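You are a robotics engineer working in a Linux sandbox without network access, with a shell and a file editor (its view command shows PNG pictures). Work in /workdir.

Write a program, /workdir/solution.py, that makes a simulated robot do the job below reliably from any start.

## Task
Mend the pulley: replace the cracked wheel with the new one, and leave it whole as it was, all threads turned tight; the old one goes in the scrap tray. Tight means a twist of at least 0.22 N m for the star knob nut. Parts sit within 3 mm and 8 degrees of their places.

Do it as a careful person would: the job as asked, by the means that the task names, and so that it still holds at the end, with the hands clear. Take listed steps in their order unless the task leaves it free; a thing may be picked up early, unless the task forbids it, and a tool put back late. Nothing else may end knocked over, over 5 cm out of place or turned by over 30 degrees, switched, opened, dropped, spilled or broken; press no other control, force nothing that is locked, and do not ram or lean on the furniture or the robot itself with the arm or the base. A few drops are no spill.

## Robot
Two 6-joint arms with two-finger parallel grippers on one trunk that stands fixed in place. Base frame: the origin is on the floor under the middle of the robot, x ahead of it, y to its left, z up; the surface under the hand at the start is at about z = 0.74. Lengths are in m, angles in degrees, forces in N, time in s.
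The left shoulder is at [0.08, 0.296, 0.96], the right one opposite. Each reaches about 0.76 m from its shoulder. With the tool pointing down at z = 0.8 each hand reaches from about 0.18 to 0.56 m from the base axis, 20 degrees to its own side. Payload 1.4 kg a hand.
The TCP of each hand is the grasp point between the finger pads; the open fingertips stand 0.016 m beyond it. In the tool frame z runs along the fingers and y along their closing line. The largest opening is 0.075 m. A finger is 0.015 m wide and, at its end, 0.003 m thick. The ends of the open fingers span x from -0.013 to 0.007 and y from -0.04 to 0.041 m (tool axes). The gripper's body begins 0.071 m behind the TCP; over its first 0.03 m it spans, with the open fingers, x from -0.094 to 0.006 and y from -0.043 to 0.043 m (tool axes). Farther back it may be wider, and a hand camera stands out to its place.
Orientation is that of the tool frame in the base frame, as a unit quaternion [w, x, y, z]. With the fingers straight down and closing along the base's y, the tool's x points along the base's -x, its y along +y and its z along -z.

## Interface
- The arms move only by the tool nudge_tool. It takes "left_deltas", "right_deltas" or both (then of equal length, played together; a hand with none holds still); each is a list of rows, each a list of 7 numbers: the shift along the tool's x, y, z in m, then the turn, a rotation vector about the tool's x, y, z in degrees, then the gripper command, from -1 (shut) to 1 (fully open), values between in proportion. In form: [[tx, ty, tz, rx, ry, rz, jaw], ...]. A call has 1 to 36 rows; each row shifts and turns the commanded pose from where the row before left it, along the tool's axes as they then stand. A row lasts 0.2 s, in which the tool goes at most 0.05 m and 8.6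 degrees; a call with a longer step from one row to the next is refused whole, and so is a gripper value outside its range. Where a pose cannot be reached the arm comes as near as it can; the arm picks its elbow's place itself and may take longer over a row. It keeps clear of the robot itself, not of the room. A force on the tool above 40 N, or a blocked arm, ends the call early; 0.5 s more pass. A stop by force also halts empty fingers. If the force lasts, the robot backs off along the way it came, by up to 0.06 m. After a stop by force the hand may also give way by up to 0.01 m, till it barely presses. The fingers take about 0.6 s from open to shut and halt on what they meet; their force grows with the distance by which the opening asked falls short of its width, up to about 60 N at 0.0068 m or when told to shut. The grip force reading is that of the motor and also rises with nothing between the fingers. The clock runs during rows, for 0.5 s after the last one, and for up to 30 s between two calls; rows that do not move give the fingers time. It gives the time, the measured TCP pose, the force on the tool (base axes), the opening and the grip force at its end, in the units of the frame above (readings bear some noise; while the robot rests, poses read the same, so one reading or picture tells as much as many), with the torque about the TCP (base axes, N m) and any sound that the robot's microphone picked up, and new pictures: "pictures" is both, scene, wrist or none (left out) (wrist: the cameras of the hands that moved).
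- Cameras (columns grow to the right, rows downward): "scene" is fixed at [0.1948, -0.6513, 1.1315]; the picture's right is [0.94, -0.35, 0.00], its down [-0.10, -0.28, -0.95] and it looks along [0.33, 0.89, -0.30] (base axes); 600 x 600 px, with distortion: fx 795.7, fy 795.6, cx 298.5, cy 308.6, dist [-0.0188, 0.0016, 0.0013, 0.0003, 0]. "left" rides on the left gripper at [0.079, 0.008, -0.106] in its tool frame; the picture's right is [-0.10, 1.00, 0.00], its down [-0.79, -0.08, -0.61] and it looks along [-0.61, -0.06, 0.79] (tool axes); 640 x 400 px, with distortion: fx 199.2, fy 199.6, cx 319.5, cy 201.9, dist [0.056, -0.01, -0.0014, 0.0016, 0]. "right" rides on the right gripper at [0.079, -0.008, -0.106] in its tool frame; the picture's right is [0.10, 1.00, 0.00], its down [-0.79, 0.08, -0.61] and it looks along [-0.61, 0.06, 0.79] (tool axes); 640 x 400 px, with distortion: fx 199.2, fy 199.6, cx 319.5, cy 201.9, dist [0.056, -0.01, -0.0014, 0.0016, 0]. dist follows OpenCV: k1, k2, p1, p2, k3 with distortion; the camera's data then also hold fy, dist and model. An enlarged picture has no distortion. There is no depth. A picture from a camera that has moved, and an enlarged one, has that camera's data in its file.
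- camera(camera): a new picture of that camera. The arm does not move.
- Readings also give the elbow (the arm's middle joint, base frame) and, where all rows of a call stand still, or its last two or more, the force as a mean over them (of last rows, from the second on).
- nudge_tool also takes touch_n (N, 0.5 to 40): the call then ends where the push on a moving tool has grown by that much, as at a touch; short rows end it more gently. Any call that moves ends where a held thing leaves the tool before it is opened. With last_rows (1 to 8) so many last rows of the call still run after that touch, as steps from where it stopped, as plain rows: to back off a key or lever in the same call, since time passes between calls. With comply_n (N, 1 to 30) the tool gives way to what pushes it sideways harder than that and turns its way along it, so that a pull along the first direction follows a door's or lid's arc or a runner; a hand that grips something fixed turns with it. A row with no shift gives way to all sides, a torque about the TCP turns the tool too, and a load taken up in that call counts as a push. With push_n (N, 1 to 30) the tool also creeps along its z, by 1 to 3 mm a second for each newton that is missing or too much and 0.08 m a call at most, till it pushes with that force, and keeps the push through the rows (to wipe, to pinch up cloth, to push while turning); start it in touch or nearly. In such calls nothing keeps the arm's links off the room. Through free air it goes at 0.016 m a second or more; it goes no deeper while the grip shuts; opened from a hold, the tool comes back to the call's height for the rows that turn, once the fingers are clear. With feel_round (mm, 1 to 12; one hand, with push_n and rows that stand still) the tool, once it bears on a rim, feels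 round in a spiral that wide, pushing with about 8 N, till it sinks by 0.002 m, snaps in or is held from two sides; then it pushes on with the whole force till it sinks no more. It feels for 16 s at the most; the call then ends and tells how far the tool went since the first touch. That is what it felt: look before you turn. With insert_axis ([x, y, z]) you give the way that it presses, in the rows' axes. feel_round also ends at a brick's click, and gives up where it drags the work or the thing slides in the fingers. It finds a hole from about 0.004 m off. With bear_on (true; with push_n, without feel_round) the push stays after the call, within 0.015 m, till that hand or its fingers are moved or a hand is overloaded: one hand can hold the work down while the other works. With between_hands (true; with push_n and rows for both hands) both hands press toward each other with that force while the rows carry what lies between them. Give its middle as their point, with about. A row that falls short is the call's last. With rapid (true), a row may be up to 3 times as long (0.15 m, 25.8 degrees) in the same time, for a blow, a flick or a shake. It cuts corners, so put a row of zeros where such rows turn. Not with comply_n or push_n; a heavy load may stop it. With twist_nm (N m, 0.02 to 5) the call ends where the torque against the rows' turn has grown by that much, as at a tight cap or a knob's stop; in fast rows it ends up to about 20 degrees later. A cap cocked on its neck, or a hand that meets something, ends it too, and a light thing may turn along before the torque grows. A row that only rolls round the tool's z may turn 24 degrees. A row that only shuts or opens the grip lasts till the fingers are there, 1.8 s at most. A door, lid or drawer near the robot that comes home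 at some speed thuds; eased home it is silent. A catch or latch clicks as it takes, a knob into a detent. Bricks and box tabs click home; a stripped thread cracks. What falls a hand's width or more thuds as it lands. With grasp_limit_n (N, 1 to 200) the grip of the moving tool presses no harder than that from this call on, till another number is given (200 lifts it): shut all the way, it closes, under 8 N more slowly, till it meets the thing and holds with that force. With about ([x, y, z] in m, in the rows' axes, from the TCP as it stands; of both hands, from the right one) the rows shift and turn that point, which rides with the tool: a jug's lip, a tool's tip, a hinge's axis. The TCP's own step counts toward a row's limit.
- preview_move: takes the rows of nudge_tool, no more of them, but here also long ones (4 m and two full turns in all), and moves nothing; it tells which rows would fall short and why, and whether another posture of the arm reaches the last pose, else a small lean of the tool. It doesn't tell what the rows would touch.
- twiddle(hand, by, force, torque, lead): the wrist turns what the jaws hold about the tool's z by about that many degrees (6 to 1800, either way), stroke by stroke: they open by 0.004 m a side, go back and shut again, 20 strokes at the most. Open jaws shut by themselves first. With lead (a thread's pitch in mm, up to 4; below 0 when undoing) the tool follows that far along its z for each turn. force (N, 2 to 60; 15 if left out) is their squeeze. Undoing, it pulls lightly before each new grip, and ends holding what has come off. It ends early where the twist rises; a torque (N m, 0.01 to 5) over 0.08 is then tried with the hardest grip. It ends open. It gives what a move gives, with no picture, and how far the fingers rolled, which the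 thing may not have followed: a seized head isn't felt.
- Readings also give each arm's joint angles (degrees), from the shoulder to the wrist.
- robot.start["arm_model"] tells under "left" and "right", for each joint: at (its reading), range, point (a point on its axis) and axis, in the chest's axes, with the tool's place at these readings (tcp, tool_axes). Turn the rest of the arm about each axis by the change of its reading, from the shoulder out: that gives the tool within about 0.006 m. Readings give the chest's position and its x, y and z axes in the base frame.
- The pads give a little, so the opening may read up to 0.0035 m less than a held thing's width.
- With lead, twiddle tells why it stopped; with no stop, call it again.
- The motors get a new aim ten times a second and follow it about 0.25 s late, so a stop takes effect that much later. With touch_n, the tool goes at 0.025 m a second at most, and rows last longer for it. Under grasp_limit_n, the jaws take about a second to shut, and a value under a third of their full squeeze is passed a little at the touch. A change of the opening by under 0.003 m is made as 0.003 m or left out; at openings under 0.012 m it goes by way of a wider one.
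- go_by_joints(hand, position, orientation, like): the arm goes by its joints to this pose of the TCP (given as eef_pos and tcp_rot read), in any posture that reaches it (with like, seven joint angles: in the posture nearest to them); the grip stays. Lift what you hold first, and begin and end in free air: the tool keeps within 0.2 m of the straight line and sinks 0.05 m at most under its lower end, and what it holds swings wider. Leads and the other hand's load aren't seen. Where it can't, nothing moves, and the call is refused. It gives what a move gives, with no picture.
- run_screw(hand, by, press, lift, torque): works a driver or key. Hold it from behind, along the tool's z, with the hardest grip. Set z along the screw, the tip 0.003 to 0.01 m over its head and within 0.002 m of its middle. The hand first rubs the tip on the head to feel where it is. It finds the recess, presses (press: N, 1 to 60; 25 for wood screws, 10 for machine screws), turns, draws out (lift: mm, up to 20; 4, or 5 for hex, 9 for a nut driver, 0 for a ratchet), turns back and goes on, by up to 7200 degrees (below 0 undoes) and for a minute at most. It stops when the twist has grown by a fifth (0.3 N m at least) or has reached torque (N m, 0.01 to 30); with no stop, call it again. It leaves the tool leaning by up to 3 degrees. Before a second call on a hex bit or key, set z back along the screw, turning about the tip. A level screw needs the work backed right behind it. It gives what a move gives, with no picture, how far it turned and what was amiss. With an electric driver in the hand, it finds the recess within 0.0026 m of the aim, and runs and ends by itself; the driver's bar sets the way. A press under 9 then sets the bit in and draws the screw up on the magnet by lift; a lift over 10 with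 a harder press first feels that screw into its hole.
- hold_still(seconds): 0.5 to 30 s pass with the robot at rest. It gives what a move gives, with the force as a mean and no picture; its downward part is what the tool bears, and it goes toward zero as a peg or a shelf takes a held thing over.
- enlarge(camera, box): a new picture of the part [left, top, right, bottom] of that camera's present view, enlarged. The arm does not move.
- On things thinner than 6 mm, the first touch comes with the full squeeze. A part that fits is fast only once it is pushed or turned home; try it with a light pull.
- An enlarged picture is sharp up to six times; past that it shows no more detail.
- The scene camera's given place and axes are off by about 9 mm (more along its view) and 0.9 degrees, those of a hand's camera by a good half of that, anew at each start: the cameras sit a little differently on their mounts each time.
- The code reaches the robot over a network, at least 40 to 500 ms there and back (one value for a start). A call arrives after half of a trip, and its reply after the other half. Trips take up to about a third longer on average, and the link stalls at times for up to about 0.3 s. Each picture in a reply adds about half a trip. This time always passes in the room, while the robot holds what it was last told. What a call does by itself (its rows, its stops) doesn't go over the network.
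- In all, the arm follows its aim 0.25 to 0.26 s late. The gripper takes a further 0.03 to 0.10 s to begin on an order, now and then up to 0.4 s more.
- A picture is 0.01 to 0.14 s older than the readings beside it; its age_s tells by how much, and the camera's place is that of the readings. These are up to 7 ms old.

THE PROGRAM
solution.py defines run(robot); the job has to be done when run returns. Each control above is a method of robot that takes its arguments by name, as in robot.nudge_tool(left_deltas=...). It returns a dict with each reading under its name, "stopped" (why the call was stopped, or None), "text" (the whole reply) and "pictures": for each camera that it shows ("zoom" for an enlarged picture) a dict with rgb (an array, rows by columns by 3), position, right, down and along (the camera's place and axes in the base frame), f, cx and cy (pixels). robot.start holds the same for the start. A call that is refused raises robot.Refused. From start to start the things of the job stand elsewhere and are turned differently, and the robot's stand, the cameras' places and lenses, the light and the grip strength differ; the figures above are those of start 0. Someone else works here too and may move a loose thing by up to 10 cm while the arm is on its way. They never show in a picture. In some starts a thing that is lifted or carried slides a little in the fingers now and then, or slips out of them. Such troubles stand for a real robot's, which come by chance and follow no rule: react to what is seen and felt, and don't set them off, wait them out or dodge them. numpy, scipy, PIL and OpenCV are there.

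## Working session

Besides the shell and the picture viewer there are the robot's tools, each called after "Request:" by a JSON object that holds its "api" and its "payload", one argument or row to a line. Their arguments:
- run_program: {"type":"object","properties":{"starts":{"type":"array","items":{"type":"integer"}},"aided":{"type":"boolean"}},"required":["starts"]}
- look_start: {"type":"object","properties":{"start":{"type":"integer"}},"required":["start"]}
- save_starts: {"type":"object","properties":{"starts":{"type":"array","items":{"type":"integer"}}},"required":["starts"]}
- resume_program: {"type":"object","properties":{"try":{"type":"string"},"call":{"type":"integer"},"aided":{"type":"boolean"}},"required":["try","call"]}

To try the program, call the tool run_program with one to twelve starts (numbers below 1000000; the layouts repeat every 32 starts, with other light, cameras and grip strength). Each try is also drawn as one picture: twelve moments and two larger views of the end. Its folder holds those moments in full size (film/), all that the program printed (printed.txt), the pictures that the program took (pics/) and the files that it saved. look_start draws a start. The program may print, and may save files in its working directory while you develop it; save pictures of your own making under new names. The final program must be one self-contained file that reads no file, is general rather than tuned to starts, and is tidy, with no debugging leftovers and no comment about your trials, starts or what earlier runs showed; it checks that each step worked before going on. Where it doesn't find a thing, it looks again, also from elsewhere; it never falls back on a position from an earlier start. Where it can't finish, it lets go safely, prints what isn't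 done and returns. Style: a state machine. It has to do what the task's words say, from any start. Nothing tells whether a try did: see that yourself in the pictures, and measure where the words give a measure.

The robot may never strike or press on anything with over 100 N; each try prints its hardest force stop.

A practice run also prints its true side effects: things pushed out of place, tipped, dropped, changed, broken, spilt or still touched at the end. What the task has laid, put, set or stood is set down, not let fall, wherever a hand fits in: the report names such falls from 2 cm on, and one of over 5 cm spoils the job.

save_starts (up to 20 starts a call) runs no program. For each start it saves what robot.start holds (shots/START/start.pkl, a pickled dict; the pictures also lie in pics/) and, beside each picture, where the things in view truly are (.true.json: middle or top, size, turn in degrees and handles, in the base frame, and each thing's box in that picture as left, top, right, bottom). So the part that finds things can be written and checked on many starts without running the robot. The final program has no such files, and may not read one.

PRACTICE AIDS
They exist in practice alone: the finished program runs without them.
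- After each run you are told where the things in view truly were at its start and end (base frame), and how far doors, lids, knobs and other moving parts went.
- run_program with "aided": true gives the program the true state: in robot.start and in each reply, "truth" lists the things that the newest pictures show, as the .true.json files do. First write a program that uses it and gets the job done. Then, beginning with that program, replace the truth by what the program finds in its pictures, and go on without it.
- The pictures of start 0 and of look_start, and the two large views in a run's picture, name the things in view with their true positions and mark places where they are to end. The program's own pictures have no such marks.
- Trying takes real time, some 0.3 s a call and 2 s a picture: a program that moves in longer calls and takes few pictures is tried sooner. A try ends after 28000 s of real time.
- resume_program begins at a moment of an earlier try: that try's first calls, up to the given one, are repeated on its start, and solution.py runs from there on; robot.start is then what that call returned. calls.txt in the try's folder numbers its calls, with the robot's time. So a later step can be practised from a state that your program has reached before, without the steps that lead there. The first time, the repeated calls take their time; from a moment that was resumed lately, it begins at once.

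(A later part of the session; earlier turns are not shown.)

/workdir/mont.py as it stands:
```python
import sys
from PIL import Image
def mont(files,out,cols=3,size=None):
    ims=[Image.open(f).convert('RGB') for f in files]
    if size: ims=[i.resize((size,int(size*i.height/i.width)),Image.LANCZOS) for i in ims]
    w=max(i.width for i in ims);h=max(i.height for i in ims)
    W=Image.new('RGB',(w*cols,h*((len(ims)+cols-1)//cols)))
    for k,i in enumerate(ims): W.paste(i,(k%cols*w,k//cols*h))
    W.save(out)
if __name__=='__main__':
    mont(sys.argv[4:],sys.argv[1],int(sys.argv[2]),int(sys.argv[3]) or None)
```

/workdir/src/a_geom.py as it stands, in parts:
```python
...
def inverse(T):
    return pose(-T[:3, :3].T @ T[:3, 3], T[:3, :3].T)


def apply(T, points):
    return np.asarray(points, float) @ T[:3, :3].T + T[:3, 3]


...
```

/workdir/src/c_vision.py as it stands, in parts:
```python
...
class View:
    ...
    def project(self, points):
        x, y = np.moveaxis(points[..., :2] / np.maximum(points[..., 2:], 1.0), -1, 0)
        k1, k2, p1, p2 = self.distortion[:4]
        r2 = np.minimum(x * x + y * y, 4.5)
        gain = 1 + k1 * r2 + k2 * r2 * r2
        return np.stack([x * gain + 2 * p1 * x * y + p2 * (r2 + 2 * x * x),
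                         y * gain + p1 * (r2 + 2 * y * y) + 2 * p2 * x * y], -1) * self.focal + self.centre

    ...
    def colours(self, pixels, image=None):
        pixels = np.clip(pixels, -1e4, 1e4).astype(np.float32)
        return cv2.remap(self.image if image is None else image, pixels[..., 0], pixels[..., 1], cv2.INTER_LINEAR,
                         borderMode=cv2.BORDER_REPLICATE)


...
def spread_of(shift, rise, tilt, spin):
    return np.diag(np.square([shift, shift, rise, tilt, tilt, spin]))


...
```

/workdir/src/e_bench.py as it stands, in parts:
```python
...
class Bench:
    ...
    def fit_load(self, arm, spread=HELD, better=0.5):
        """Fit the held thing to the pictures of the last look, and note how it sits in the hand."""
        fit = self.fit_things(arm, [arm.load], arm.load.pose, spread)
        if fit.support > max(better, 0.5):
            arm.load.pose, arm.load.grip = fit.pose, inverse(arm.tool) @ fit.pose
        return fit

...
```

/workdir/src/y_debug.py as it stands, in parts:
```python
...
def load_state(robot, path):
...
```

```bash
cd /workdir && cat src/e_bench.py
```

```text
# ----------------------------------------------------------------------------------------------
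# The bench: what lies where, kept up to date by looking
# ----------------------------------------------------------------------------------------------

RESTING = spread_of(2.0, 0.2, 0.3, 3.0)
HELD = spread_of(1.5, 1.5, 2.5, 3.0)


class Bench:
    def __init__(self, robot):
        self.robot = robot
        self.left, self.right = Arm(robot, "left"), Arm(robot, "right")
        self.board = Thing("board", board_slabs())
        self.base = Thing("base", base_slabs(), period=180)
        self.old_wheel = Thing("cracked wheel", wheel_slabs(29, "olive"), 58, 1.0)
        self.new_wheel = Thing("new wheel", wheel_slabs(29, "white"), 58, 1.0)
        self.small_wheel = Thing("small wheel", wheel_slabs(23, "black"))
        self.cover = Thing("cover", cover_slabs(), 48, -6.0, period=180)
        self.tray = Thing("scrap tray", tray_slabs(), period=90)
        self.spacers = [Thing("spacer %d" % k, spacer_slabs(), 22, 2.0) for k in (1, 2)]
        self.washers = [Thing("washer %d" % k, washer_slabs(), 26, 0.0) for k in (1, 2)]
        self.knobs = [Thing("knob %d" % k, knob_slabs(), 36, 4.0, period=60) for k in (1, 2)]
        self.things = [self.board, self.base, self.old_wheel, self.new_wheel, self.small_wheel, self.cover, self.tray,
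                       *self.spacers, *self.washers, *self.knobs]
        self.stack = []             # the base and what sits on its studs
        self.views = []

    def on_stud(self, index, height, yaw=0.0):
        """The pose at a height on stud 0, which bears the large wheel, or stud 1."""
        return self.base.pose @ upright((0, STUD_OFFSET * (1 - 2 * index), height), yaw)

    def assume_whole(self, yaw=0.0):
        self.board.pose, self.base.pose = np.eye(4), upright((0, 0, 0), yaw)
        self.cover.pose = self.base.pose @ pose((0, 0, COVER_SEAT))
        for k, wheel in enumerate((self.old_wheel, self.small_wheel)):
            wheel.pose = self.on_stud(k, WHEEL_SEAT)
            self.spacers[k].pose = self.on_stud(k, SPACER_SEAT)
            self.washers[k].pose = self.on_stud(k, WASHER_SEAT)
            self.knobs[k].pose = self.on_stud(k, KNOB_SEAT)
        self.stack = [self.base, self.old_wheel, self.small_wheel, self.cover, *self.spacers, *self.washers, *self.knobs]

    def solids(self, arm, tool, skip=()):
        """All that can hide something from the camera of `arm` with its tool at `tool`."""
        solids = [(tool, planes, 1.2, None) for planes in hand_solids(arm.gap)]
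        for thing in self.things:
            if thing.pose is not None and thing not in skip:
                T = tool @ thing.grip if thing is arm.load else thing.pose
                solids += [(T, slab.planes, 0.5 if thing is self.board else 1.0, slab) for slab in thing.solids]
        return solids

    def look(self, arm, at=None, times=2.5):
        """Take pictures, enlarged about the point `at` if given, and place the hand and the block by them."""
        self.views = [arm.snapshot()]
        if at is not None:
            self.views.append(arm.enlarged(self.views[0], apply(inverse(arm.camera), at), times))
        fit = self.fit_hand(arm, [self.board], arm.spread())
        if fit.support < 0.55 and fit.count > 60:
            arm.unsettle(3.0)
            fit = self.fit_hand(arm, [self.board], arm.spread())
        if fit.support >= 0.5:
            arm.learn(fit)
        if arm.load is not None:
            arm.load.pose = arm.tool @ arm.load.grip
        return fit

    def fit_hand(self, arm, marks, spread):
        placed = [(thing.pose, slab) for thing in marks for slab in thing.slabs]

        def shots(tool):
            camera = tool @ inverse(arm.mount)
            edges = visible_edges(placed, camera[:3, 3], self.solids(arm, tool))
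            return [(view, camera, edges) for view in self.views]
        return fit_pose(shots, arm.tool, spread, sign=-1, rounds=2 if np.trace(spread) < 8 else 5)

    def fit_things(self, arm, things, prior, spread, rounds=3):
        """Fit things to the pictures of the last look as one rigid whole; `prior` is a pose of the first."""
        camera, others = arm.camera, self.solids(arm, arm.tool, skip=things)
        offsets = [np.eye(4)] + [inverse(things[0].pose) @ thing.pose for thing in things[1:]]
        if not things[0].period:
            spread = spread.copy()
            spread[5, 5] = 1e-4

        def shots(T):
            own = [(T @ at, slab.planes, 0.3, slab) for thing, at in zip(things, offsets) for slab in thing.solids]
            placed = [(T @ at, slab) for thing, at in zip(things, offsets) for slab in thing.slabs]
            edges = visible_edges(placed, camera[:3, 3], own + others)
            return [(view, camera, edges) for view in self.views]
        return fit_pose(shots, prior, spread, rounds=rounds)

    def fit_block(self, arm):
        """Follow the block, which has a little play between its cleats."""
        plates = [thing for thing in (self.base, self.cover) if thing in self.stack]
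        level = upright((*self.base.place[:2], 0), yaw_of(self.base.pose))
        fit = self.fit_things(arm, plates, level, spread_of(0.7, 0.1, 0.1, 0.6), rounds=2)
        if fit.support > 0.5:
            change = fit.pose @ inverse(self.base.pose)
            for thing in self.stack:
                thing.pose = fit.pose if thing is self.base else change @ thing.pose
        return fit

    def fit_load(self, arm, spread=HELD, better=0.5):
        """Fit the held thing to the pictures of the last look, and note how it sits in the hand."""
        fit = self.fit_things(arm, [arm.load], arm.load.pose, spread)
        if fit.support > max(better, 0.5):
            arm.load.pose, arm.load.grip = fit.pose, inverse(arm.tool) @ fit.pose
        return fit

    def floor_at(self, xy):
        """The height of what a thing would stand on here."""
        if self.tray.pose is not None and np.abs(apply(inverse(self.tray.pose), (*xy, 0))[:2]).max() < 50:
            return self.tray.place[2] + TRAY_FLOOR
        return 0.0 if BOARD_X[0] < xy[0] < BOARD_X[1] and BOARD_Y[0] < xy[1] < BOARD_Y[1] else TABLE

    def has_its_colour(self, arm, thing, T):
        top, view, camera = thing.slabs[-1], self.views[0], arm.camera
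        points = apply(T, np.c_[top.points * 0.85, np.full(len(top.points), top.high)])
        local = apply(inverse(camera), points)
        pixels = view.project(local)
        seen = view.shows(local, pixels) & unhidden(points, camera[:3, 3], self.solids(arm, arm.tool, skip=[thing]))
        if seen.mean() < 0.3:
            return False
        red, green, blue = np.median(view.colours(pixels[seen][None])[0], axis=0) + 1
        log('      colour', thing.name, red, green, blue)
        if top.colour not in HUES:
            return top.colour != "black" or red < 150
        return all(low < value / red < high for value, (low, high) in zip((green, blue), HUES[top.colour]))

    def spot(self, arm, thing, around, reach):
        """Search the pictures of the last look for a thing that stands within `reach` of a point."""
        yaws = np.arange(0, thing.period, 240 / thing.radius) if thing.period else [0.0]
        others = [other for other in self.things[2:] if other.pose is not None and not other.lost
                  and other not in (thing, self.tray)]
        best = None
        for view in self.views:
            for score, x, y, yaw in outline_matches(view, arm.camera, thing.slabs[-1], around, thing.height, reach, yaws, 4):
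                floor = self.floor_at((x, y)) if thing is not self.tray else 0.0
                prior = upright((x, y, floor), yaw)
                if any(norm(other.place[:2] - (x, y)) < 12 for other in others) or not self.has_its_colour(arm, thing, prior):
                    continue
                fit = self.fit_things(arm, [thing], prior, spread_of(3.0, 0.5, 0.3, 6.0), rounds=4)
                log('      candidate', thing.name, '%.2f' % score, (x, y, yaw), '%.2f %d' % (fit.support, fit.count), fit.pose[:3, 3])
                if fit.support > 0.6 and fit.count > 40 and (best is None or fit.support > best.support):
                    best = fit
        if best is not None:
            thing.pose, thing.lost = best.pose, False
        return best is not None

    def calibrate(self, arm):
        """Find where the fingers are in the hand's camera."""
        shots = []
        for opening in (16.0, FULL_OPENING):
            arm.set_jaw(opening, picture=True)
            view = arm.snapshot()
            shots += [(view, arm.gap), (arm.enlarged(view, arm.mount[:3, 3], 3.5), arm.gap)]
        fit = fit_fingers(shots, arm.mount)
        if fit.support < 0.7:
            return False
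        arm.mount = fit.pose
        return True

    def find_block(self, arm):
        """Set up the board frame from one picture of the hand's camera."""
        arm.board = np.eye(4)
        arm.forget()
        self.views = [arm.snapshot()]
        best = None
        for middle, yaw in red_patches(self.views[0], arm.camera, BOARD_HEIGHT + 30)[:2]:
            for heading in {0.0, round(yaw / 15) * 15.0}:
                arm.board = upright((*middle, BOARD_HEIGHT), heading)
                fit = self.first_fit(arm)
                if best is None or fit.support > best[0].support:
                    best = fit, arm.board
        if best is None or best[0].support < 0.6:
            arm.board = np.eye(4)
            return False
        arm.board = best[1]
        arm.learn(best[0])
        return True

    def first_fit(self, arm):
        """Fit the hand's pose, given that the block is seen within a few millimetres of where it is expected."""
        tool, spread = arm.tool, arm.spread()
        lever = np.c_[np.eye(3), np.radians(np.cross(np.eye(3), [0, 0, 30] - tool[:3, 3])).T]
        sight = unit([0, 0, 30] - arm.camera[:3, 3])
        seen = lever.T @ (np.eye(3) - np.outer(sight, sight)) @ lever / 6.0 ** 2
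        return self.fit_hand(arm, [self.board, self.base, self.cover], np.linalg.inv(np.linalg.inv(spread) + seen))
```

```bash
cd /workdir && cat src/f_hands.py
```

```text
# ----------------------------------------------------------------------------------------------
# Handling: paths, grips, setting down, and lowering onto the studs
# ----------------------------------------------------------------------------------------------

TILTS = (14, 18, 22, 26, 30, 34)


class Hands(Bench):
    def obstacles(self, skip=()):
        """(pose, slab, height of its top) for everything that a hand could run into."""
        return [(thing.pose, slab, apply(thing.pose, slab.vertices)[:, 2].max()) for thing in self.things
                if thing.pose is not None and thing.grip is None and thing not in skip for slab in thing.solids]

    @staticmethod
    def body(arm):
        """Points on the hand and its load, in the tool frame."""
        if arm.load is None:
            return hand_points(arm.jaw)
        load = [np.c_[slab.points[::4], np.full(len(slab.points[::4]), slab.low)] for slab in arm.load.solids]
        return np.vstack([hand_points(arm.gap), apply(arm.load.grip, np.vstack(load))])

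    @staticmethod
    def headroom(points, obstacles, aside=12.0, over=12.0):
        """How far these points have to rise to pass over everything."""
        rise = over - points[:, 2].min()
        for T, slab, top in obstacles:
            near = slab.distance(apply(inverse(T), points)) < aside
            if near.any():
                rise = max(rise, top + over - points[near, 2].min())
        return max(rise, 0.0)

    @staticmethod
    def clearance(points, obstacles):
        """The least gap between these points and anything that they would have to come down beside."""
        gap = 50.0
        for T, slab, top in obstacles:
            low = points[points[:, 2] < top - 0.5]
            if len(low):
                gap = min(gap, slab.distance(apply(inverse(T), low)).min())
        return gap

    def glide(self, arm, goal):
        """Go to a pose, or to the lowest free one above it, as low as what lies on the way allows."""
        body, obstacles, start = self.body(arm), self.obstacles(), arm.tool
        way = difference(goal, start)
        count = max(1, math.ceil(norm(way[:2]) / 14), math.ceil(norm(way[3:]) / 6))
        path = [between(start, goal, k / count) for k in range(count + 1)]
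        needs = np.array([tool[2, 3] + self.headroom(apply(tool, body), obstacles) for tool in path])
        apart = np.abs(np.arange(count + 1) - np.arange(count + 1)[:, None])
        heights = (needs - 12 * np.maximum(apart - 1, 0)).max(1)
        if not arm.rise_to(heights[0] - 2):
            raise Trouble("the %s hand could not rise" % arm.side)
        path = [shifted(tool, (0, 0, height - tool[2, 3])) for tool, height in zip(path, heights)]
        if arm.travel(path[1:] + [shifted(goal, (0, 0, needs[-1] - goal[2, 3]))], stride=20, picture=True):
            raise Trouble("the %s hand was stopped on its way" % arm.side)

    def swing_to(self, arm, point):
        """The heading that the arm has of itself at a point."""
        away = np.array(point, float) - apply(inverse(arm.board), arm.chain.points[0])
        return math.degrees(math.atan2(away[1], away[0]))

    @staticmethod
    def opening_for(thing):
        return min(thing.width + 18, FULL_OPENING)

    def best_way(self, arm, thing, T, tilt):
        """(merit, heading) of the best way for the fingers to hold `thing` at pose T; below 0 there is none."""
        swing = self.swing_to(arm, T[:3, 3])
        if thing is self.cover:
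            headings = [swing + wrap(yaw_of(T) + side - swing) for side in (90, -90)]
        else:
            headings = [swing + turned for turned in (0, 15, -15, 30, -30, 45, -45, 60, -60, 80, -80)]
        points, obstacles = hand_points(self.opening_for(thing)), self.obstacles(skip=[thing])
        best = (-np.inf, swing)
        for heading in headings:
            tool = reaching(T[:3, 3] + (0, 0, thing.tips), heading, tilt)
            merit = min(self.clearance(apply(tool, points), obstacles), 10.0) - abs(heading - swing) / 100
            if merit > best[0]:
                merit = min(merit, 0.7 * min(arm.ease(tool), arm.ease(shifted(tool, (0, 0, 45))) + 3) - abs(heading - swing) / 100)
            best = max(best, (merit, heading))
        return best

    def plan_grip(self, arm, thing, goal):
        """(merit, heading, tilt) of a grip that suits both the thing's place and its goal."""
        plans = []
        for tilt in TILTS:
            merit, heading = self.best_way(arm, thing, thing.pose, tilt)
            plans.append((min(merit, self.best_way(arm, thing, goal, tilt)[0]) - (tilt - TILTS[0]) / 40, heading, tilt))
        return max(plans)

    def free_spot(self, thing, near, arms):
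        """A pose on the bare board that all these arms reach, as close as can be to a point."""
        xs, ys = np.meshgrid(np.arange(BOARD_X[0] + thing.radius + 16, 100, 10), np.arange(-330, 331, 10))
        spots = np.c_[xs.ravel(), ys.ravel(), np.zeros(xs.size)]
        rest = (pose((0, RAIL_Y, 0)), self.cover.slabs[-1], RAIL_TOP)
        room = np.min([slab.distance(apply(inverse(T), spots)) for T, slab, _ in self.obstacles([thing]) + [rest]], axis=0)
        spots = spots[room > thing.radius + 24]
        costs = np.linalg.norm(spots[:, :2] - near[:2], axis=1) + 2 * np.maximum(spots[:, 0] + 60, 0)
        tried = []
        for spot in spots[np.argsort(costs)]:
            if all(norm(spot - other) > 25 for other in tried):
                tried.append(spot)
                if all(self.best_way(arm, thing, pose(spot), 26)[0] > 6 for arm in arms):
                    return pose(spot)
        raise Trouble("there is no room for the %s" % thing.name)

    def park(self, arm):
        """Take a hand up and away to its own side."""
        if arm.parked:
            return
        arm.rise_to(140)
        rest = pose((200, 380 if arm is self.left else -380, 960), attitude(0, 0))
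        arm.parked = not arm.travel([inverse(arm.board) @ rest], stride=28)

    def use(self, arm):
        """Give the board to one arm."""
        self.park(self.right if arm is self.left else self.left)
        arm.parked = False
        return arm

    def overlook(self, arm, point):
        """Look down on a point from high enough to see well around it."""
        heading = self.swing_to(arm, point)
        for back in range(50, 400, 25):
            for tilt in (10, 16, 22, 28):
                tool = pose(np.r_[point[:2], 160] - turn([0, 0, heading]) @ (back, 0, 0), attitude(heading, tilt))
                if arm.ease(tool) > 8:
                    if arm.jaw != FULL_OPENING and arm.load is None:
                        arm.set_jaw(FULL_OPENING)
                    self.glide(arm, tool)
                    return self.look(arm, np.r_[point[:2], 0], 1.7)
        raise Trouble("the %s hand cannot look there" % arm.side)

    def find(self, thing):
        """Look for a thing about where it was, then all over the board, with either hand."""
        points = [np.array([20.0, y]) for y in (-240, -80, 80, 240)]
        if thing.pose is not None:
            points = [thing.place[:2]] + sorted(points, key=lambda point: norm(point - thing.place[:2]))
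        for point in points:
            for arm in sorted((self.left, self.right), key=lambda arm: abs(self.swing_to(arm, (*point, 0))) + 25 * arm.parked):
                self.overlook(self.use(arm), np.r_[point, 0])
                if self.spot(arm, thing, point, 150):
                    return
        raise Trouble("the %s is nowhere to be seen" % thing.name)

    def sight(self, arm, thing, spread=RESTING):
        """Look at a thing and tell whether it is about where it was."""
        self.look(arm, thing.middle, min(3.0, 75 / thing.radius))
        if thing in self.stack:
            self.fit_block(arm)
        fit = self.fit_things(arm, [thing], thing.pose, spread)
        if fit.support < 0.7:
            fit = max(fit, self.fit_things(arm, [thing], thing.pose, spread + spread_of(3, 0.5, 0, 10)),
                      key=lambda fit: fit.support)
        log('   sight', thing.name, '%.2f %d' % (fit.support, fit.count), fit.pose[:3, 3], 'lean %.1f' % lean_of(fit.pose))
        if fit.support < 0.5:
            return False
        thing.pose = fit.pose
        return True

    def expect(self, arm, thing, spread=RESTING):
        if not self.sight(arm, thing, spread):
            thing.lost = True
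            raise Trouble("the %s is not where it should be" % thing.name)

    def pick(self, arm, thing, goal):
        """Take a thing in the fingers, in a grip that suits its goal, and lift it clear."""
        merit, heading, tilt = self.plan_grip(arm, thing, goal)
        log('pick', thing.name, arm.side, 'merit %.1f heading %.0f tilt %d' % (merit, heading, tilt))
        if merit < 0:
            raise Trouble("the %s cannot be reached" % thing.name)

        def grip(above=0.0):
            way = heading + wrap(yaw_of(thing.pose) + 90 - heading, 180) if thing is self.cover else heading
            return reaching(thing.place + (0, 0, thing.tips + above), way, tilt)
        if arm.jaw != self.opening_for(thing):
            arm.set_jaw(self.opening_for(thing))
        over = thing.height - thing.tips
        self.glide(arm, grip(over + 22))
        for above in (over + 3, 1.5):
            self.expect(arm, thing)
            arm.home_in(grip(above), 1.5, 3.0, 2.0)
        self.expect(arm, thing)
        arm.home_in(grip(), 1.2, 1.5, 0.8)
        log('   at', difference(arm.tool, grip()), 'F', arm.force)
        on_block = thing in self.stack
        self.close_on(arm, thing)
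        if not arm.rise_to(arm.tool[2, 3] + (STUD_TOP + 4 - thing.place[2] if on_block else 8), picture=True):
            raise Trouble("the %s does not lift" % thing.name)
        self.watch_load(arm)

    def close_on(self, arm, thing):
        arm.set_jaw(0)
        log('   gap %.1f' % arm.gap)
        if not thing.width - 5 < arm.gap < thing.width + 2.5:
            arm.set_jaw(self.opening_for(thing))
            raise Trouble("the fingers missed the %s" % thing.name)
        thing.grip, arm.load = inverse(arm.tool) @ thing.pose, thing
        thing.grip[1, 3] = 0.0
        if thing in self.stack:
            self.stack.remove(thing)

    def let_go(self, arm):
        thing, arm.load = arm.load, None
        thing.grip = None
        arm.set_jaw(self.opening_for(thing))

    def holding_at(self, arm, T, heading):
        """The tool's pose that puts its load at T. A round load is turned to suit the heading."""
        tool = T @ inverse(arm.load.grip)
        turned = wrap(heading - heading_of(tool))
        return swung(tool, T[:3, 3], 180 * round(turned / 180) if arm.load is self.cover else turned)

    def watch_load(self, arm):
        """Look at how the load sits in the fingers."""
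        self.look(arm, arm.load.middle, 1.6 if arm.load is self.cover else 2.5)
        before = arm.load.pose
        fit = self.fit_load(arm)
        if fit.support < 0.65:
            fit = self.fit_load(arm, spread_of(5, 5, 10, 10), better=fit.support)
        log('   load', '%.2f %d' % (fit.support, fit.count), fit.pose[:3, 3], 'change', difference(fit.pose, before))
        return fit.support > 0.5

    @staticmethod
    def bearing(arm):
        """Whether the hand presses on something below it."""
        return arm.force[2] > PRESSING or arm.strain[2] < -14

    def press_down(self, arm, goal, heading):
        """Lower the load until it bears on something. Tells how high above the goal that is."""
        for _ in range(16):
            tool = self.holding_at(arm, goal, heading)
            above = arm.tool[2, 3] - tool[2, 3]
            if self.bearing(arm) or (above < 0.3 and arm.force[2] > 2) or above < -3:
                break
            step = arm.correction(tool)
            step[2] = -np.clip(above + 1.5, 3, 8)
            arm.shift(step, stride=4)
            log('   down', arm.load.place, 'F', arm.force, 'strain', arm.strain[:3])
        return arm.load.place[2] - goal[2, 3]

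    def set_down(self, arm, goal):
        """Put the load down at a pose, and see that it stands there."""
        thing = arm.load
        _, heading = self.best_way(arm, thing, goal, tilt_of(arm.tool))
        self.glide(arm, self.holding_at(arm, goal, heading))
        self.watch_load(arm)
        if self.press_down(arm, goal, heading) > 4:
            raise Trouble("something is in the way of the %s" % thing.name)
        self.let_go(arm)
        thing.pose = upright((*thing.place[:2], goal[2, 3]), yaw_of(thing.pose))
        arm.rise_to(goal[2, 3] + thing.height + 30, picture=True)
        self.expect(arm, thing)

    def line_up(self, arm, goal, heading):
        """Hold the load just over the studs' tips. `goal(height)` gives its pose at a height on the block."""
        self.glide(arm, self.holding_at(arm, goal(STUD_TOP + 12), heading))
        for height, aside in ((STUD_TOP + 7, 2.0), (STUD_TOP + 3, 1.0)):
            self.watch_load(arm)
            self.fit_block(arm)
            arm.home_in(self.holding_at(arm, goal(height), heading), aside, 2.0, 2.0)

    def feel_on(self, arm, goal, heading, seat):
        """Lower the load along the studs; where it is held up, see how far it is off and shift it."""
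        for _ in range(6):
            above = self.press_down(arm, goal(seat), heading)
            if above < 1.5 and seat < STUD_TOP - 3:
                return True
            self.watch_load(arm)
            self.fit_block(arm)
            tool = self.holding_at(arm, goal(seat), heading)
            miss = difference(tool, arm.tool)
            log('   held up %.1f' % above, 'miss', miss)
            if miss[2] > -1.2 and norm(miss[:2]) < 1.0:
                return True
            step = arm.correction(tool)
            step[2] = 1.0
            arm.shift(step)
        return False

    def slip_on(self, arm, goal, seat):
        """Put the load on the block, down to its seat, and see that it sits there."""
        thing = arm.load
        _, heading = self.best_way(arm, thing, goal(seat), tilt_of(arm.tool))
        for _ in range(3):
            self.line_up(arm, goal, heading)
            if self.feel_on(arm, goal, heading, seat):
                break
        else:
            raise Trouble("the %s does not go on" % thing.name)
        self.let_go(arm)
        thing.pose = goal(seat)
        self.stack.append(thing)
        arm.rise_to(STUD_TOP + 28, picture=True)
        self.expect(arm, thing, spread_of(0.7, 2.0, 2.0, 1.0))
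        miss = difference(thing.pose, goal(seat))
        log('   seated', miss)
        if norm(miss[:2]) > 2.5 or abs(miss[2]) > 1.8 or lean_of(thing.pose) > 4:
            raise Trouble("the %s does not sit right" % thing.name)
        thing.pose = upright((*thing.place[:2], seat), yaw_of(thing.pose))
```

```bash
cd /workdir && cat src/g_knobs.py src/y_debug.py exp.py build.sh off.py
```

```text
# ----------------------------------------------------------------------------------------------
# The knobs: the tilted hand turns them stroke by stroke about their own upright axis
# ----------------------------------------------------------------------------------------------

PITCH = 1.25
TIGHT = 0.22            # in newton metres


class Threads(Hands):
    def plan_strokes(self, arm, index):
        """(middle heading, sweep, tilt) of the longest stroke that the arm makes with ease."""
        point = self.on_stud(index, STUD_TOP + 3)[:3, 3]
        swing, plans = self.swing_to(arm, point), []
        for sweep in (120, 90, 60):
            for tilt in TILTS:
                ease = min(arm.ease(reaching(point + (0, 0, up), swing + side * sweep / 2, tilt))
                           for side in (-1, 0, 1) for up in (0, 15))
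                plans.append((min(ease, 10) + sweep / 30 - tilt / 40, swing, sweep, tilt))
        return max(plans)[1:]

    def regrip(self, arm, knob, heading, tilt):
        """With the open fingers about the knob, swing to a heading, see where the knob is, and take it."""
        tool = reaching(knob.place + (0, 0, knob.tips), heading, tilt)
        back = heading_of(arm.tool) - heading
        count = max(1, math.ceil(abs(back) / 8))
        arm.travel([swung(tool, knob.place, back * (1 - k / count), 0) for k in range(1, count + 1)], swing=8.2, picture=True)
        if not self.sight(arm, knob, spread_of(0.7, 0.8, 0.7, 8.0)):
            raise Trouble("the %s is not on its stud" % knob.name)
        arm.home_in(reaching(knob.place + (0, 0, knob.tips), heading, tilt), 1.5, 1.8, 2.0, tries=5)
        self.close_on(arm, knob)

    def stroke(self, arm, index, angle, lift=0.0, pace=8.0, **options):
        """Turn the held knob about its stud, aiming `lift` higher than the thread takes it."""
        tool, axis, start = arm.tool, self.on_stud(index, STUD_TOP)[:3, 3], heading_of(arm.tool)
        turns = np.linspace(0, angle, math.ceil(abs(angle) / pace) + 1)
        stopped = arm.follow([swung(tool, axis, a, a / 360 * PITCH + lift * min(k, 2) / 2) for k, a in enumerate(turns)],
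                             **options)
        log('   stroke %.0f' % wrap(heading_of(arm.tool) - start), stopped, 'Tz', arm.torque[2], 'rise %.1f' % (arm.tool[2, 3] - tool[2, 3]), 'F', arm.force)
        return wrap(heading_of(arm.tool) - start), stopped

    def leave_on_stud(self, arm, index, height):
        knob = arm.load
        self.let_go(arm)
        knob.pose = upright(self.on_stud(index, height)[:3, 3], yaw_of(knob.pose))
        self.stack.append(knob)

    def unscrew(self, arm, index):
        """Turn a knob off its stud; it ends in the fingers."""
        knob = self.knobs[index]
        middle, sweep, tilt = self.plan_strokes(arm, index)
        log('unscrew', index, middle, sweep, tilt)
        arm.set_jaw(self.opening_for(knob))
        self.glide(arm, reaching(knob.place + (0, 0, knob.height + 15), middle - sweep / 2, tilt))
        self.sight(arm, knob, spread_of(0.7, 0.8, 0.7, 15.0))
        arm.home_in(reaching(knob.place + (0, 0, knob.height + 2), middle - sweep / 2, tilt), 1.5, 3.0, 3.0)
        for _ in range(2400 // sweep):
            self.regrip(arm, knob, middle - sweep / 2, tilt)
            height, level = knob.place[2], arm.tool[2, 3]
            near_end = height + sweep / 360 * PITCH > STUD_TOP - 1.8
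            turned, stopped = self.stroke(arm, index, sweep, 6.0 if near_end else 0.0, twist_nm=0.45)
            if near_end:
                arm.shift([0, 0, 6, 0, 0, 0], least=2)
                log('   pull %.1f' % (arm.tool[2, 3] - level), arm.force)
                if arm.tool[2, 3] > level + 3.5:
                    return
                arm.shift([0, 0, -12, 0, 0, 0])
            self.leave_on_stud(arm, index, height + turned / 360 * PITCH)
        raise Trouble("the %s does not come off" % knob.name)

    def start_thread(self, arm, index):
        """Set the held knob on its stud and turn it until the thread holds it."""
        knob = arm.load
        middle, sweep, _ = self.plan_strokes(arm, index)

        def goal(height):
            return self.on_stud(index, height)
        for _ in range(6):
            self.line_up(arm, goal, middle + sweep / 2)
            if not self.feel_on(arm, goal, middle + sweep / 2, STUD_TOP - 1):
                continue
            _, stopped = self.stroke(arm, index, -sweep, twist_nm=0.25)
            level = arm.tool[2, 3]
            arm.shift([0, 0, 7 - arm.strain[2], 0, 0, 0], least=3, picture=True)
            self.watch_load(arm)
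            self.fit_block(arm)
            miss = difference(knob.pose, goal(STUD_TOP - 1))
            log('   tug %.1f' % (arm.tool[2, 3] - level), arm.force, miss)
            if not stopped and norm(miss[:2]) < 1.5 and miss[2] < 1.5:
                arm.shift([0, 0, -7, 0, 0, 0])
                return self.leave_on_stud(arm, index, STUD_TOP - 1.5)
        raise Trouble("the %s does not take the thread" % knob.name)

    def twist(self, arm, index):
        """The torque about the stud with which the hand drives the knob home, joint friction included."""
        lever = (arm.tool[:3, 3] - self.on_stud(index, 0)[:3, 3]) @ arm.board[:3, :3].T / 1000
        return arm.torque[2] + np.cross(lever, arm.force)[2]

    def screw_down(self, arm, index):
        """Run a knob down its thread and turn it tight."""
        knob = self.knobs[index]
        middle, sweep, tilt = self.plan_strokes(arm, index)
        idle = [0.1]
        for _ in range(2400 // sweep):
            self.regrip(arm, knob, middle + sweep / 2, tilt)
            height = knob.place[2]
            turned, stopped = self.stroke(arm, index, -sweep, pace=4.0 if height < KNOB_SEAT + 1.3 else 8.0, twist_nm=0.25)
            height += turned / 360 * PITCH
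            if not stopped and height > KNOB_SEAT + 1:
                idle.append(self.twist(arm, index))
            self.leave_on_stud(arm, index, height)
            if stopped and height < KNOB_SEAT + 1.2:
                self.regrip(arm, knob, middle + 25, tilt)
                tight = self.tighten(arm, index, np.median(idle))
                self.leave_on_stud(arm, index, KNOB_SEAT)
                if tight:
                    return
        raise Trouble("the %s does not come tight" % knob.name)

    def tighten(self, arm, index, idle):
        """Turn on in small steps until the twist is well over the least that counts as tight."""
        twists = [0.0, 0.0]
        for _ in range(24):
            self.stroke(arm, index, -2.0)
            twists.append(self.twist(arm, index) - idle)
            log('      twist %.2f idle %.2f' % (twists[-1], idle))
            if min(twists[-3:]) > 1.5 * TIGHT and np.mean(twists[-3:]) > 1.9 * TIGHT:
                return True
        return False


import pickle, time
np.set_printoptions(precision=2, suppress=True, linewidth=170)
_LOG = open('log.txt', 'w')
_N = [0]
def log(*a):
    print(*a, file=_LOG); _LOG.flush()
def overlay(b, arm, name, things=None, k=1):
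    cam = arm.camera; ims = []
    things = [t for t in (things or b.things) if t.pose is not None]
    for v in b.views:
        im = cv2.resize(v.rgb, None, fx=k, fy=k, interpolation=cv2.INTER_CUBIC)[:, :, ::-1].copy()
        for t in things:
            e = visible_edges([(t.pose, s) for s in t.slabs], cam[:3, 3], b.solids(arm, arm.tool))
            for u in v.project(apply(inverse(cam), e.at)):
                if abs(u).max() < 5000: im[int(np.clip((u[1]+.5)*k, 0, len(im)-1)), int(np.clip((u[0]+.5)*k, 0, im.shape[1]-1))] = (0, 255, 0) if t is b.board else (255, 255, 0)
        ims.append(cv2.copyMakeBorder(im, 0, 400*k-len(im), 0, 640*k-im.shape[1], 0))
    _N[0] += 1
    cv2.imwrite('o%03d_%s.png' % (_N[0], name), np.hstack(ims))
def save_state(b, name='state.pkl'):
    log('STATE', name, 'call', getattr(b.robot, 'n', None))
    r = b.robot; b.robot = b.left.robot = b.right.robot = None
    rep = b.left.reply, b.right.reply
    b.left.reply = b.right.reply = None
    import copy
    def plain(o):
        return {k: v for k, v in o.__dict__.items() if k not in ('slabs', 'solids', 'chain', 'load', 'robot', 'reply', 'fresh')}
    d = dict(stack=[t.name for t in b.stack], things=[plain(t) for t in b.things], arms=[dict(plain(a), load=a.load and a.load.name) for a in (b.left, b.right)],
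             chains=[a.chain.__dict__ for a in (b.left, b.right)], views=[{k: v for k, v in w.__dict__.items() if k != 'image'} for w in b.views])
    pickle.dump(d, open(name, 'wb'))
    b.robot = b.left.robot = b.right.robot = r
    b.left.reply, b.right.reply = rep
def load_state(robot, path):
    d = pickle.load(open(path, 'rb'))
    start = pickle.load(open('/workdir/shots/0/start.pkl', 'rb'))
    class Fake: pass
    f = Fake(); f.start = start
    b = top_class()(f); b.robot = robot
    for t, s in zip(b.things, d['things']):
        for k in ('pose', 'grip', 'lost'): setattr(t, k, s.get(k))
    b.stack = [t for n in d['stack'] for t in b.things if t.name == n]
    for a, s, c in zip((b.left, b.right), d['arms'], d['chains']):
        a.__dict__.update(s); a.robot = robot; a.chain.__dict__.update(c)
        a.load = next((t for t in b.things if t.name == s['load']), None)
    b.views = []
    for w in d['views']:
        v = View.__new__(View); v.__dict__.update(w); v.image = cv2.GaussianBlur(v.rgb.astype(np.float32), (0, 0), 0.7); b.views.append(v)
    return b
def truth(b, arm, names=None):
    out = []
    for t in arm.reply.get('truth', {}).get('things', []) if isinstance(arm.reply.get('truth'), dict) else arm.reply.get('truth', []):
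        if 'centre' in t and (names is None or any(n in t['name'] for n in names)):
            out.append('%s %s y%.0f t%.0f' % (t['name'][:9], np.round(np.array(t['centre']) * 1000 - getattr(b, 'origin', 0), 1), t['yaw'], t['tilt']))
    return ' | '.join(out)
def top_class():
    return next(globals()[n] for n in ('Job', 'Threads') if n in globals())
def start_up(robot):
    b=top_class()(robot);L=b.left
    b.right.travel([pose((200,-380,960),attitude(0,0))],stride=30)
    L.travel([pose((400,170,930),attitude(-15,22))])
    log('cal',b.calibrate(L))
    b.assume_whole()
    ok=b.find_block(L);log('found',ok,L.board[:3,3],yaw_of(L.board))
    overlay(b,L,'first')
    for p,h,t in [((-60,0,170),-15,15),((-20,0,130),-15,22)]:
        L.travel([pose(p,attitude(h,t))],picture=True)
        f=b.look(L,(0,0,30));log(p,h,'sup %.2f n %d'%(f.support,f.count),'sd',np.sqrt(np.diag(f.spread)))
        f=b.fit_block(L);log('  block %.2f'%f.support,difference(f.pose,np.eye(4)))
    return b
class Counted:
    def __init__(self, robot, n=0):
        self.r, self.n, self.start, self.Refused = robot, n, robot.start, robot.Refused
    def __getattr__(self, name):
        def call(**k):
            out = getattr(self.r, name)(**k); self.n += 1
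            if out.get('stopped') or out.get('sound'): log('   !! call', self.n, out.get('stopped'), out.get('sound'))
            return out
        return call
_fit_things = Bench.fit_things
_weak = [0]
def _watched(self, arm, things, prior, spread, **k):
    fit = _fit_things(self, arm, things, prior, spread, **k)
    if fit.support < 0.6 and _weak[0] < 8 and self.robot is not None and not k:
        _weak[0] += 1
        save_state(self, 'weak%d.pkl' % _weak[0])
        pickle.dump((arm.side, [t.name for t in things], prior, spread), open('weak%d.args' % _weak[0], 'wb'))
    return fit
Bench.fit_things = _watched
def guarded(f):
    def run(robot):
        import traceback
        try: f(robot)
        except Exception as e:
            log(traceback.format_exc()); print('EXC', repr(e)[:200])
            b = _B[0]
            save_state(b, 'exc.pkl'); overlay(b, b.left if _B[1] == 'left' else b.right, 'exc')
    return run
_B = [None, 'left']
_look = Bench.look
def _noted(self, arm, *a, **k):
    _B[:] = self, arm.side
    before = arm.tool
    fit = _look(self, arm, *a, **k)
    d = difference(arm.tool, before)
    if fit.support < 0.7 or norm(d[:3]) > 2: log('   (look %.2f %d' % (fit.support, fit.count), d, ')')
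    return fit
Bench.look = _noted
@guarded
def run(robot):
    robot=Counted(robot,377)
    b=load_state(robot,'/workdir/runs/018_start3/s2.pkl');L=b.left;R=b.right
    b.base.pose=upright((-1,0,0));b.small_wheel.pose=b.on_stud(1,WHEEL_SEAT);b.spacers[1].pose=b.on_stud(1,SPACER_SEAT)
    b.old_wheel.pose=upright((-69.6,-111.1,0)); R.parked=True
    b.overlook(L,np.array([20,-220,0.]))
    log('wheel',b.spot(L,b.new_wheel,(20,-220),150),'tray',b.spot(L,b.tray,(20,-220),150)); overlay(b,L,'over'); save_state(b,'over.pkl')
    on=lambda i:(lambda h:b.on_stud(i,h))
    for th,goal,seat in [(b.new_wheel,on(0),WHEEL_SEAT),(b.spacers[0],on(0),SPACER_SEAT),(b.cover,lambda h:b.base.pose@pose((0,0,h)),COVER_SEAT),(b.washers[0],on(0),WASHER_SEAT),(b.washers[1],on(1),WASHER_SEAT)]:
        b.pick(L,th,goal(seat)); overlay(b,L,'held')
        b.slip_on(L,goal,seat); overlay(b,L,'on'); log(truth(b,L,[th.name[:5],'base']))
        save_state(b,'s_%s.pkl'%th.name.replace(' ',''))
    for i in (0,1):
        b.pick(L,b.knobs[i],b.on_stud(i,56)); save_state(b,'kp%d.pkl'%i)
        b.start_thread(L,i); b.screw_down(L,i); L.shift(np.zeros(6),picture=True); log(truth(b,L,['knob']))
        save_state(b,'kt%d.pkl'%i)
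    b.park(L)
#!/bin/sh
# build.sh EXP : dev build with experiment file
cd /workdir; cat src/[a-h]_*.py src/y_debug.py $1 > solution.py; python3 -m py_compile solution.py
import glob,os,sys
os.makedirs('/tmp/off',exist_ok=True); 
for f in sorted(glob.glob('/workdir/src/[a-h]_*.py')): exec(compile(open(f).read(),f,'exec'))
os.chdir('/tmp/off'); exec(compile(open('/workdir/src/y_debug.py').read(),'y_debug','exec'))
log=print
def ov(b,arm,out='/tmp/m.png',things=None,k=1):
    overlay(b,arm,'x',things,k); os.replace('o%03d_x.png'%_N[0],out)
```

```bash
cd /workdir && sed -i 's/return np.diag(np.square(\[shift, shift, rise, tilt, tilt, spin\]))/return np.diag(np.square([shift, shift, rise, tilt, tilt, spin], dtype=float))/' src/c_vision.py && ls runs/019_start3/ && head -40 runs/019_start3/log.txt && python3 mont.py /tmp/m.png 1 1280 runs/019_start3/o*.png
```

```text
calls.txt
exc.pkl
film
film.png
log.txt
o001_over.png
o002_exc.png
over.pkl
pics
printed.txt
solution.py
   (look 0.87 382 [-1.48 -1.15 -1.37  0.34  0.07 -0.28] )
      colour new wheel 233.44925 231.54068 225.04266
      candidate new wheel 0.98 (np.int64(-20), np.int64(-165), np.float64(0.0)) 0.79 434 [ -19.59 -165.53   -0.58]
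      colour new wheel 216.0752 214.35971 208.30733
      candidate new wheel 0.80 (np.int64(-27), np.int64(-158), np.float64(0.0)) 0.80 434 [ -19.66 -165.47   -0.45]
      colour new wheel 222.6035 173.99696 36.99106
      colour new wheel 233.44925 231.54068 225.04266
      candidate new wheel 0.98 (np.int64(-20), np.int64(-165), np.float64(0.0)) 0.79 434 [ -19.59 -165.53   -0.58]
      colour new wheel 215.38312 214.19853 207.1174
      candidate new wheel 0.84 (np.int64(-26), np.int64(-158), np.float64(0.0)) 0.78 434 [ -19.66 -165.46   -0.46]
      colour new wheel 180.12541 176.67844 169.60577
      candidate new wheel 0.39 (np.int64(-21), np.int64(-177), np.float64(0.0)) 0.17 440 [ -14.39 -180.59    0.21]
      colour scrap tray 172.62079 129.60733 7.535613
      candidate scrap tray 0.91 (np.int64(8), np.int64(-288), np.float64(89.48928405706062)) 0.60 208 [   7.11 -288.     -0.27]
      colour scrap tray 148.2027 109.22955 19.718334
      candidate scrap tray 0.76 (np.int64(3), np.int64(-265), np.float64(3.085837381277952)) 0.38 208 [   4.95 -269.92    0.27]
      colour scrap tray 117.62009 104.09248 26.095764
      candidate scrap tray 0.56 (np.int64(-13), np.int64(-266), np.float64(3.085837381277952)) 0.39 208 [ -12.61 -273.25    0.53]
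      colour scrap tray 141.35197 106.60254 41.01951
      candidate scrap tray 0.41 (np.int64(3), np.int64(-243), np.float64(3.085837381277952)) 0.29 208 [   5.15 -242.52    0.09]
      colour scrap tray 175.45013 132.15099 12.812685
      candidate scrap tray 0.95 (np.int64(8), np.int64(-290), np.float64(89.48928405706062)) 0.61 208 [   7.16 -288.23   -0.32]
      colour scrap tray 148.02505 109.348915 19.041952
      candidate scrap tray 0.76 (np.int64(5), np.int64(-264), np.float64(89.48928405706062)) 0.42 208 [   6.8  -260.79   -0.02]
      colour scrap tray 179.39664 134.91965 30.001842
      candidate scrap tray 0.60 (np.int64(-13), np.int64(-291), np.float64(3.085837381277952)) 0.29 208 [ -16.32 -287.75   -0.18]
      colour scrap tray 115.387024 103.08031 26.271292
      candidate scrap tray 0.58 (np.int64(-12), np.int64(-262), np.float64(89.48928405706062)) 0.26 208 [ -16.1  -260.53   -0.07]
wheel True tray True
STATE over.pkl call 380
pick new wheel left merit 9.6 heading -43 tilt 30
   sight new wheel 0.76 402 [ -19.45 -165.68   -0.33] lean 1.0
   sight new wheel 0.66 380 [ -19.64 -165.7    -0.21] lean 1.0
   sight new wheel 0.61 352 [ -18.99 -166.     -0.29] lean 0.7
   at [ 0.8  -0.02  0.5  -0.08 -0.19 -0.05] F [ 5.9 -6.  -0.1]
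   gap 56.4
Traceback (most recent call last):
  File "solution.py", line 1560, in run
    try: f(robot)
         ~^^^^^^^
```

View /tmp/m.png

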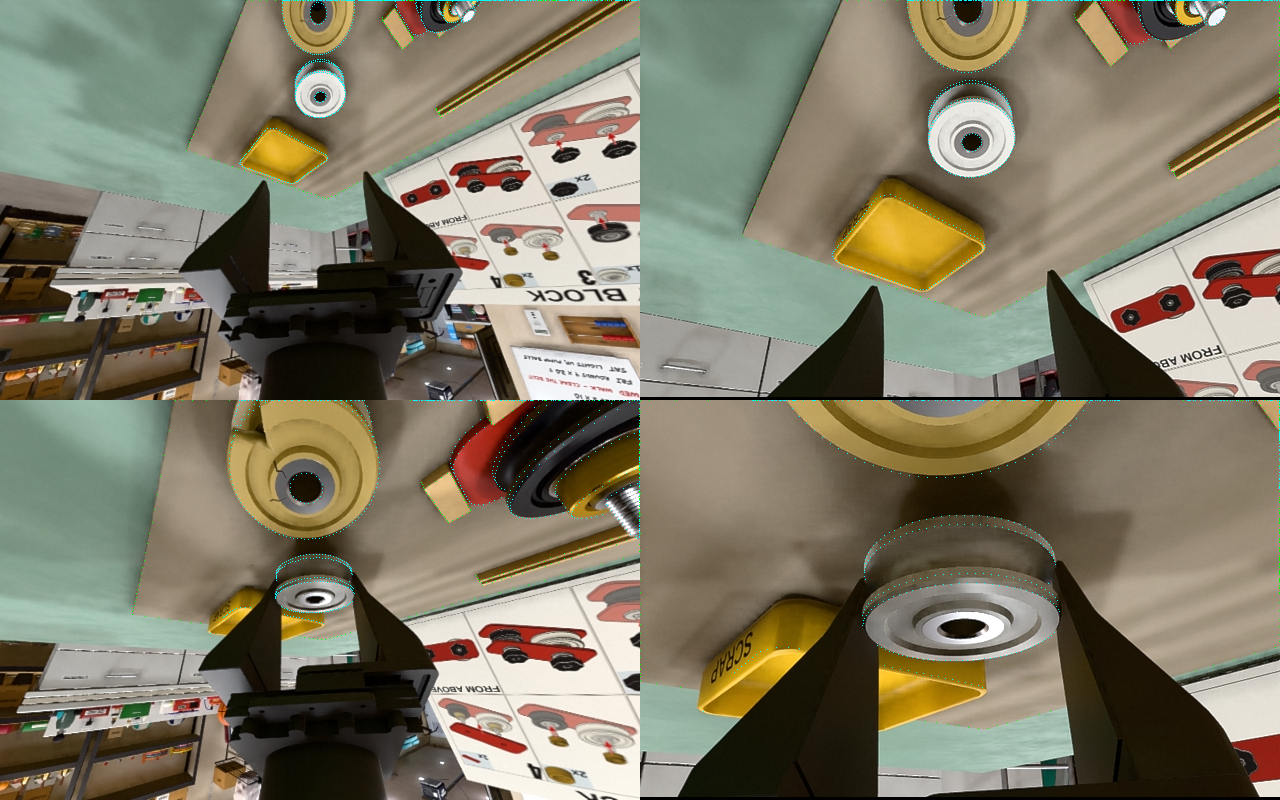

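```bash
cd /workdir && cat > t20.py <<'EOF'
exec(open('/workdir/off.py').read())
def plan(b,arm,T,h,half,k,view):
    ax=np.arange(-half*k,half*k+1)/k
    g=np.stack([*np.meshgrid(ax,ax),np.full((len(ax),)*2,h)],-1)
    px=view.project(apply(inverse(arm.camera)@T,g))
    return view.colours(px)[:,:,::-1].astype(np.uint8).copy()
b=load_state(None,'/workdir/runs/019_start3/exc.pkl');L=b.left
f=b.fit_load(L);print(f.support)
ims=[plan(b,L,b.new_wheel.pose,20,32,10,b.views[1])]
b=load_state(None,'/workdir/runs/019_start3/over.pkl');L=b.left
ims.append(plan(b,L,b.new_wheel.pose,20,32,10,b.views[1]))
ims.append(plan(b,L,b.tray.pose,25,64,5,b.views[1]))
for im,k,step in zip(ims,(10,10,5),(5,5,10)):
    for r in range(0,70,step):
        for s in (1,-1):
            cv2.line(im,(320+s*r*k,315),(320+s*r*k,325),(0,0,255),1);cv2.line(im,(315,320+s*r*k),(325,320+s*r*k),(0,0,255),1)
cv2.imwrite('/tmp/m.png',np.hstack(ims))
EOF
python3 t20.py
```

```text
0.6313131313131313
```

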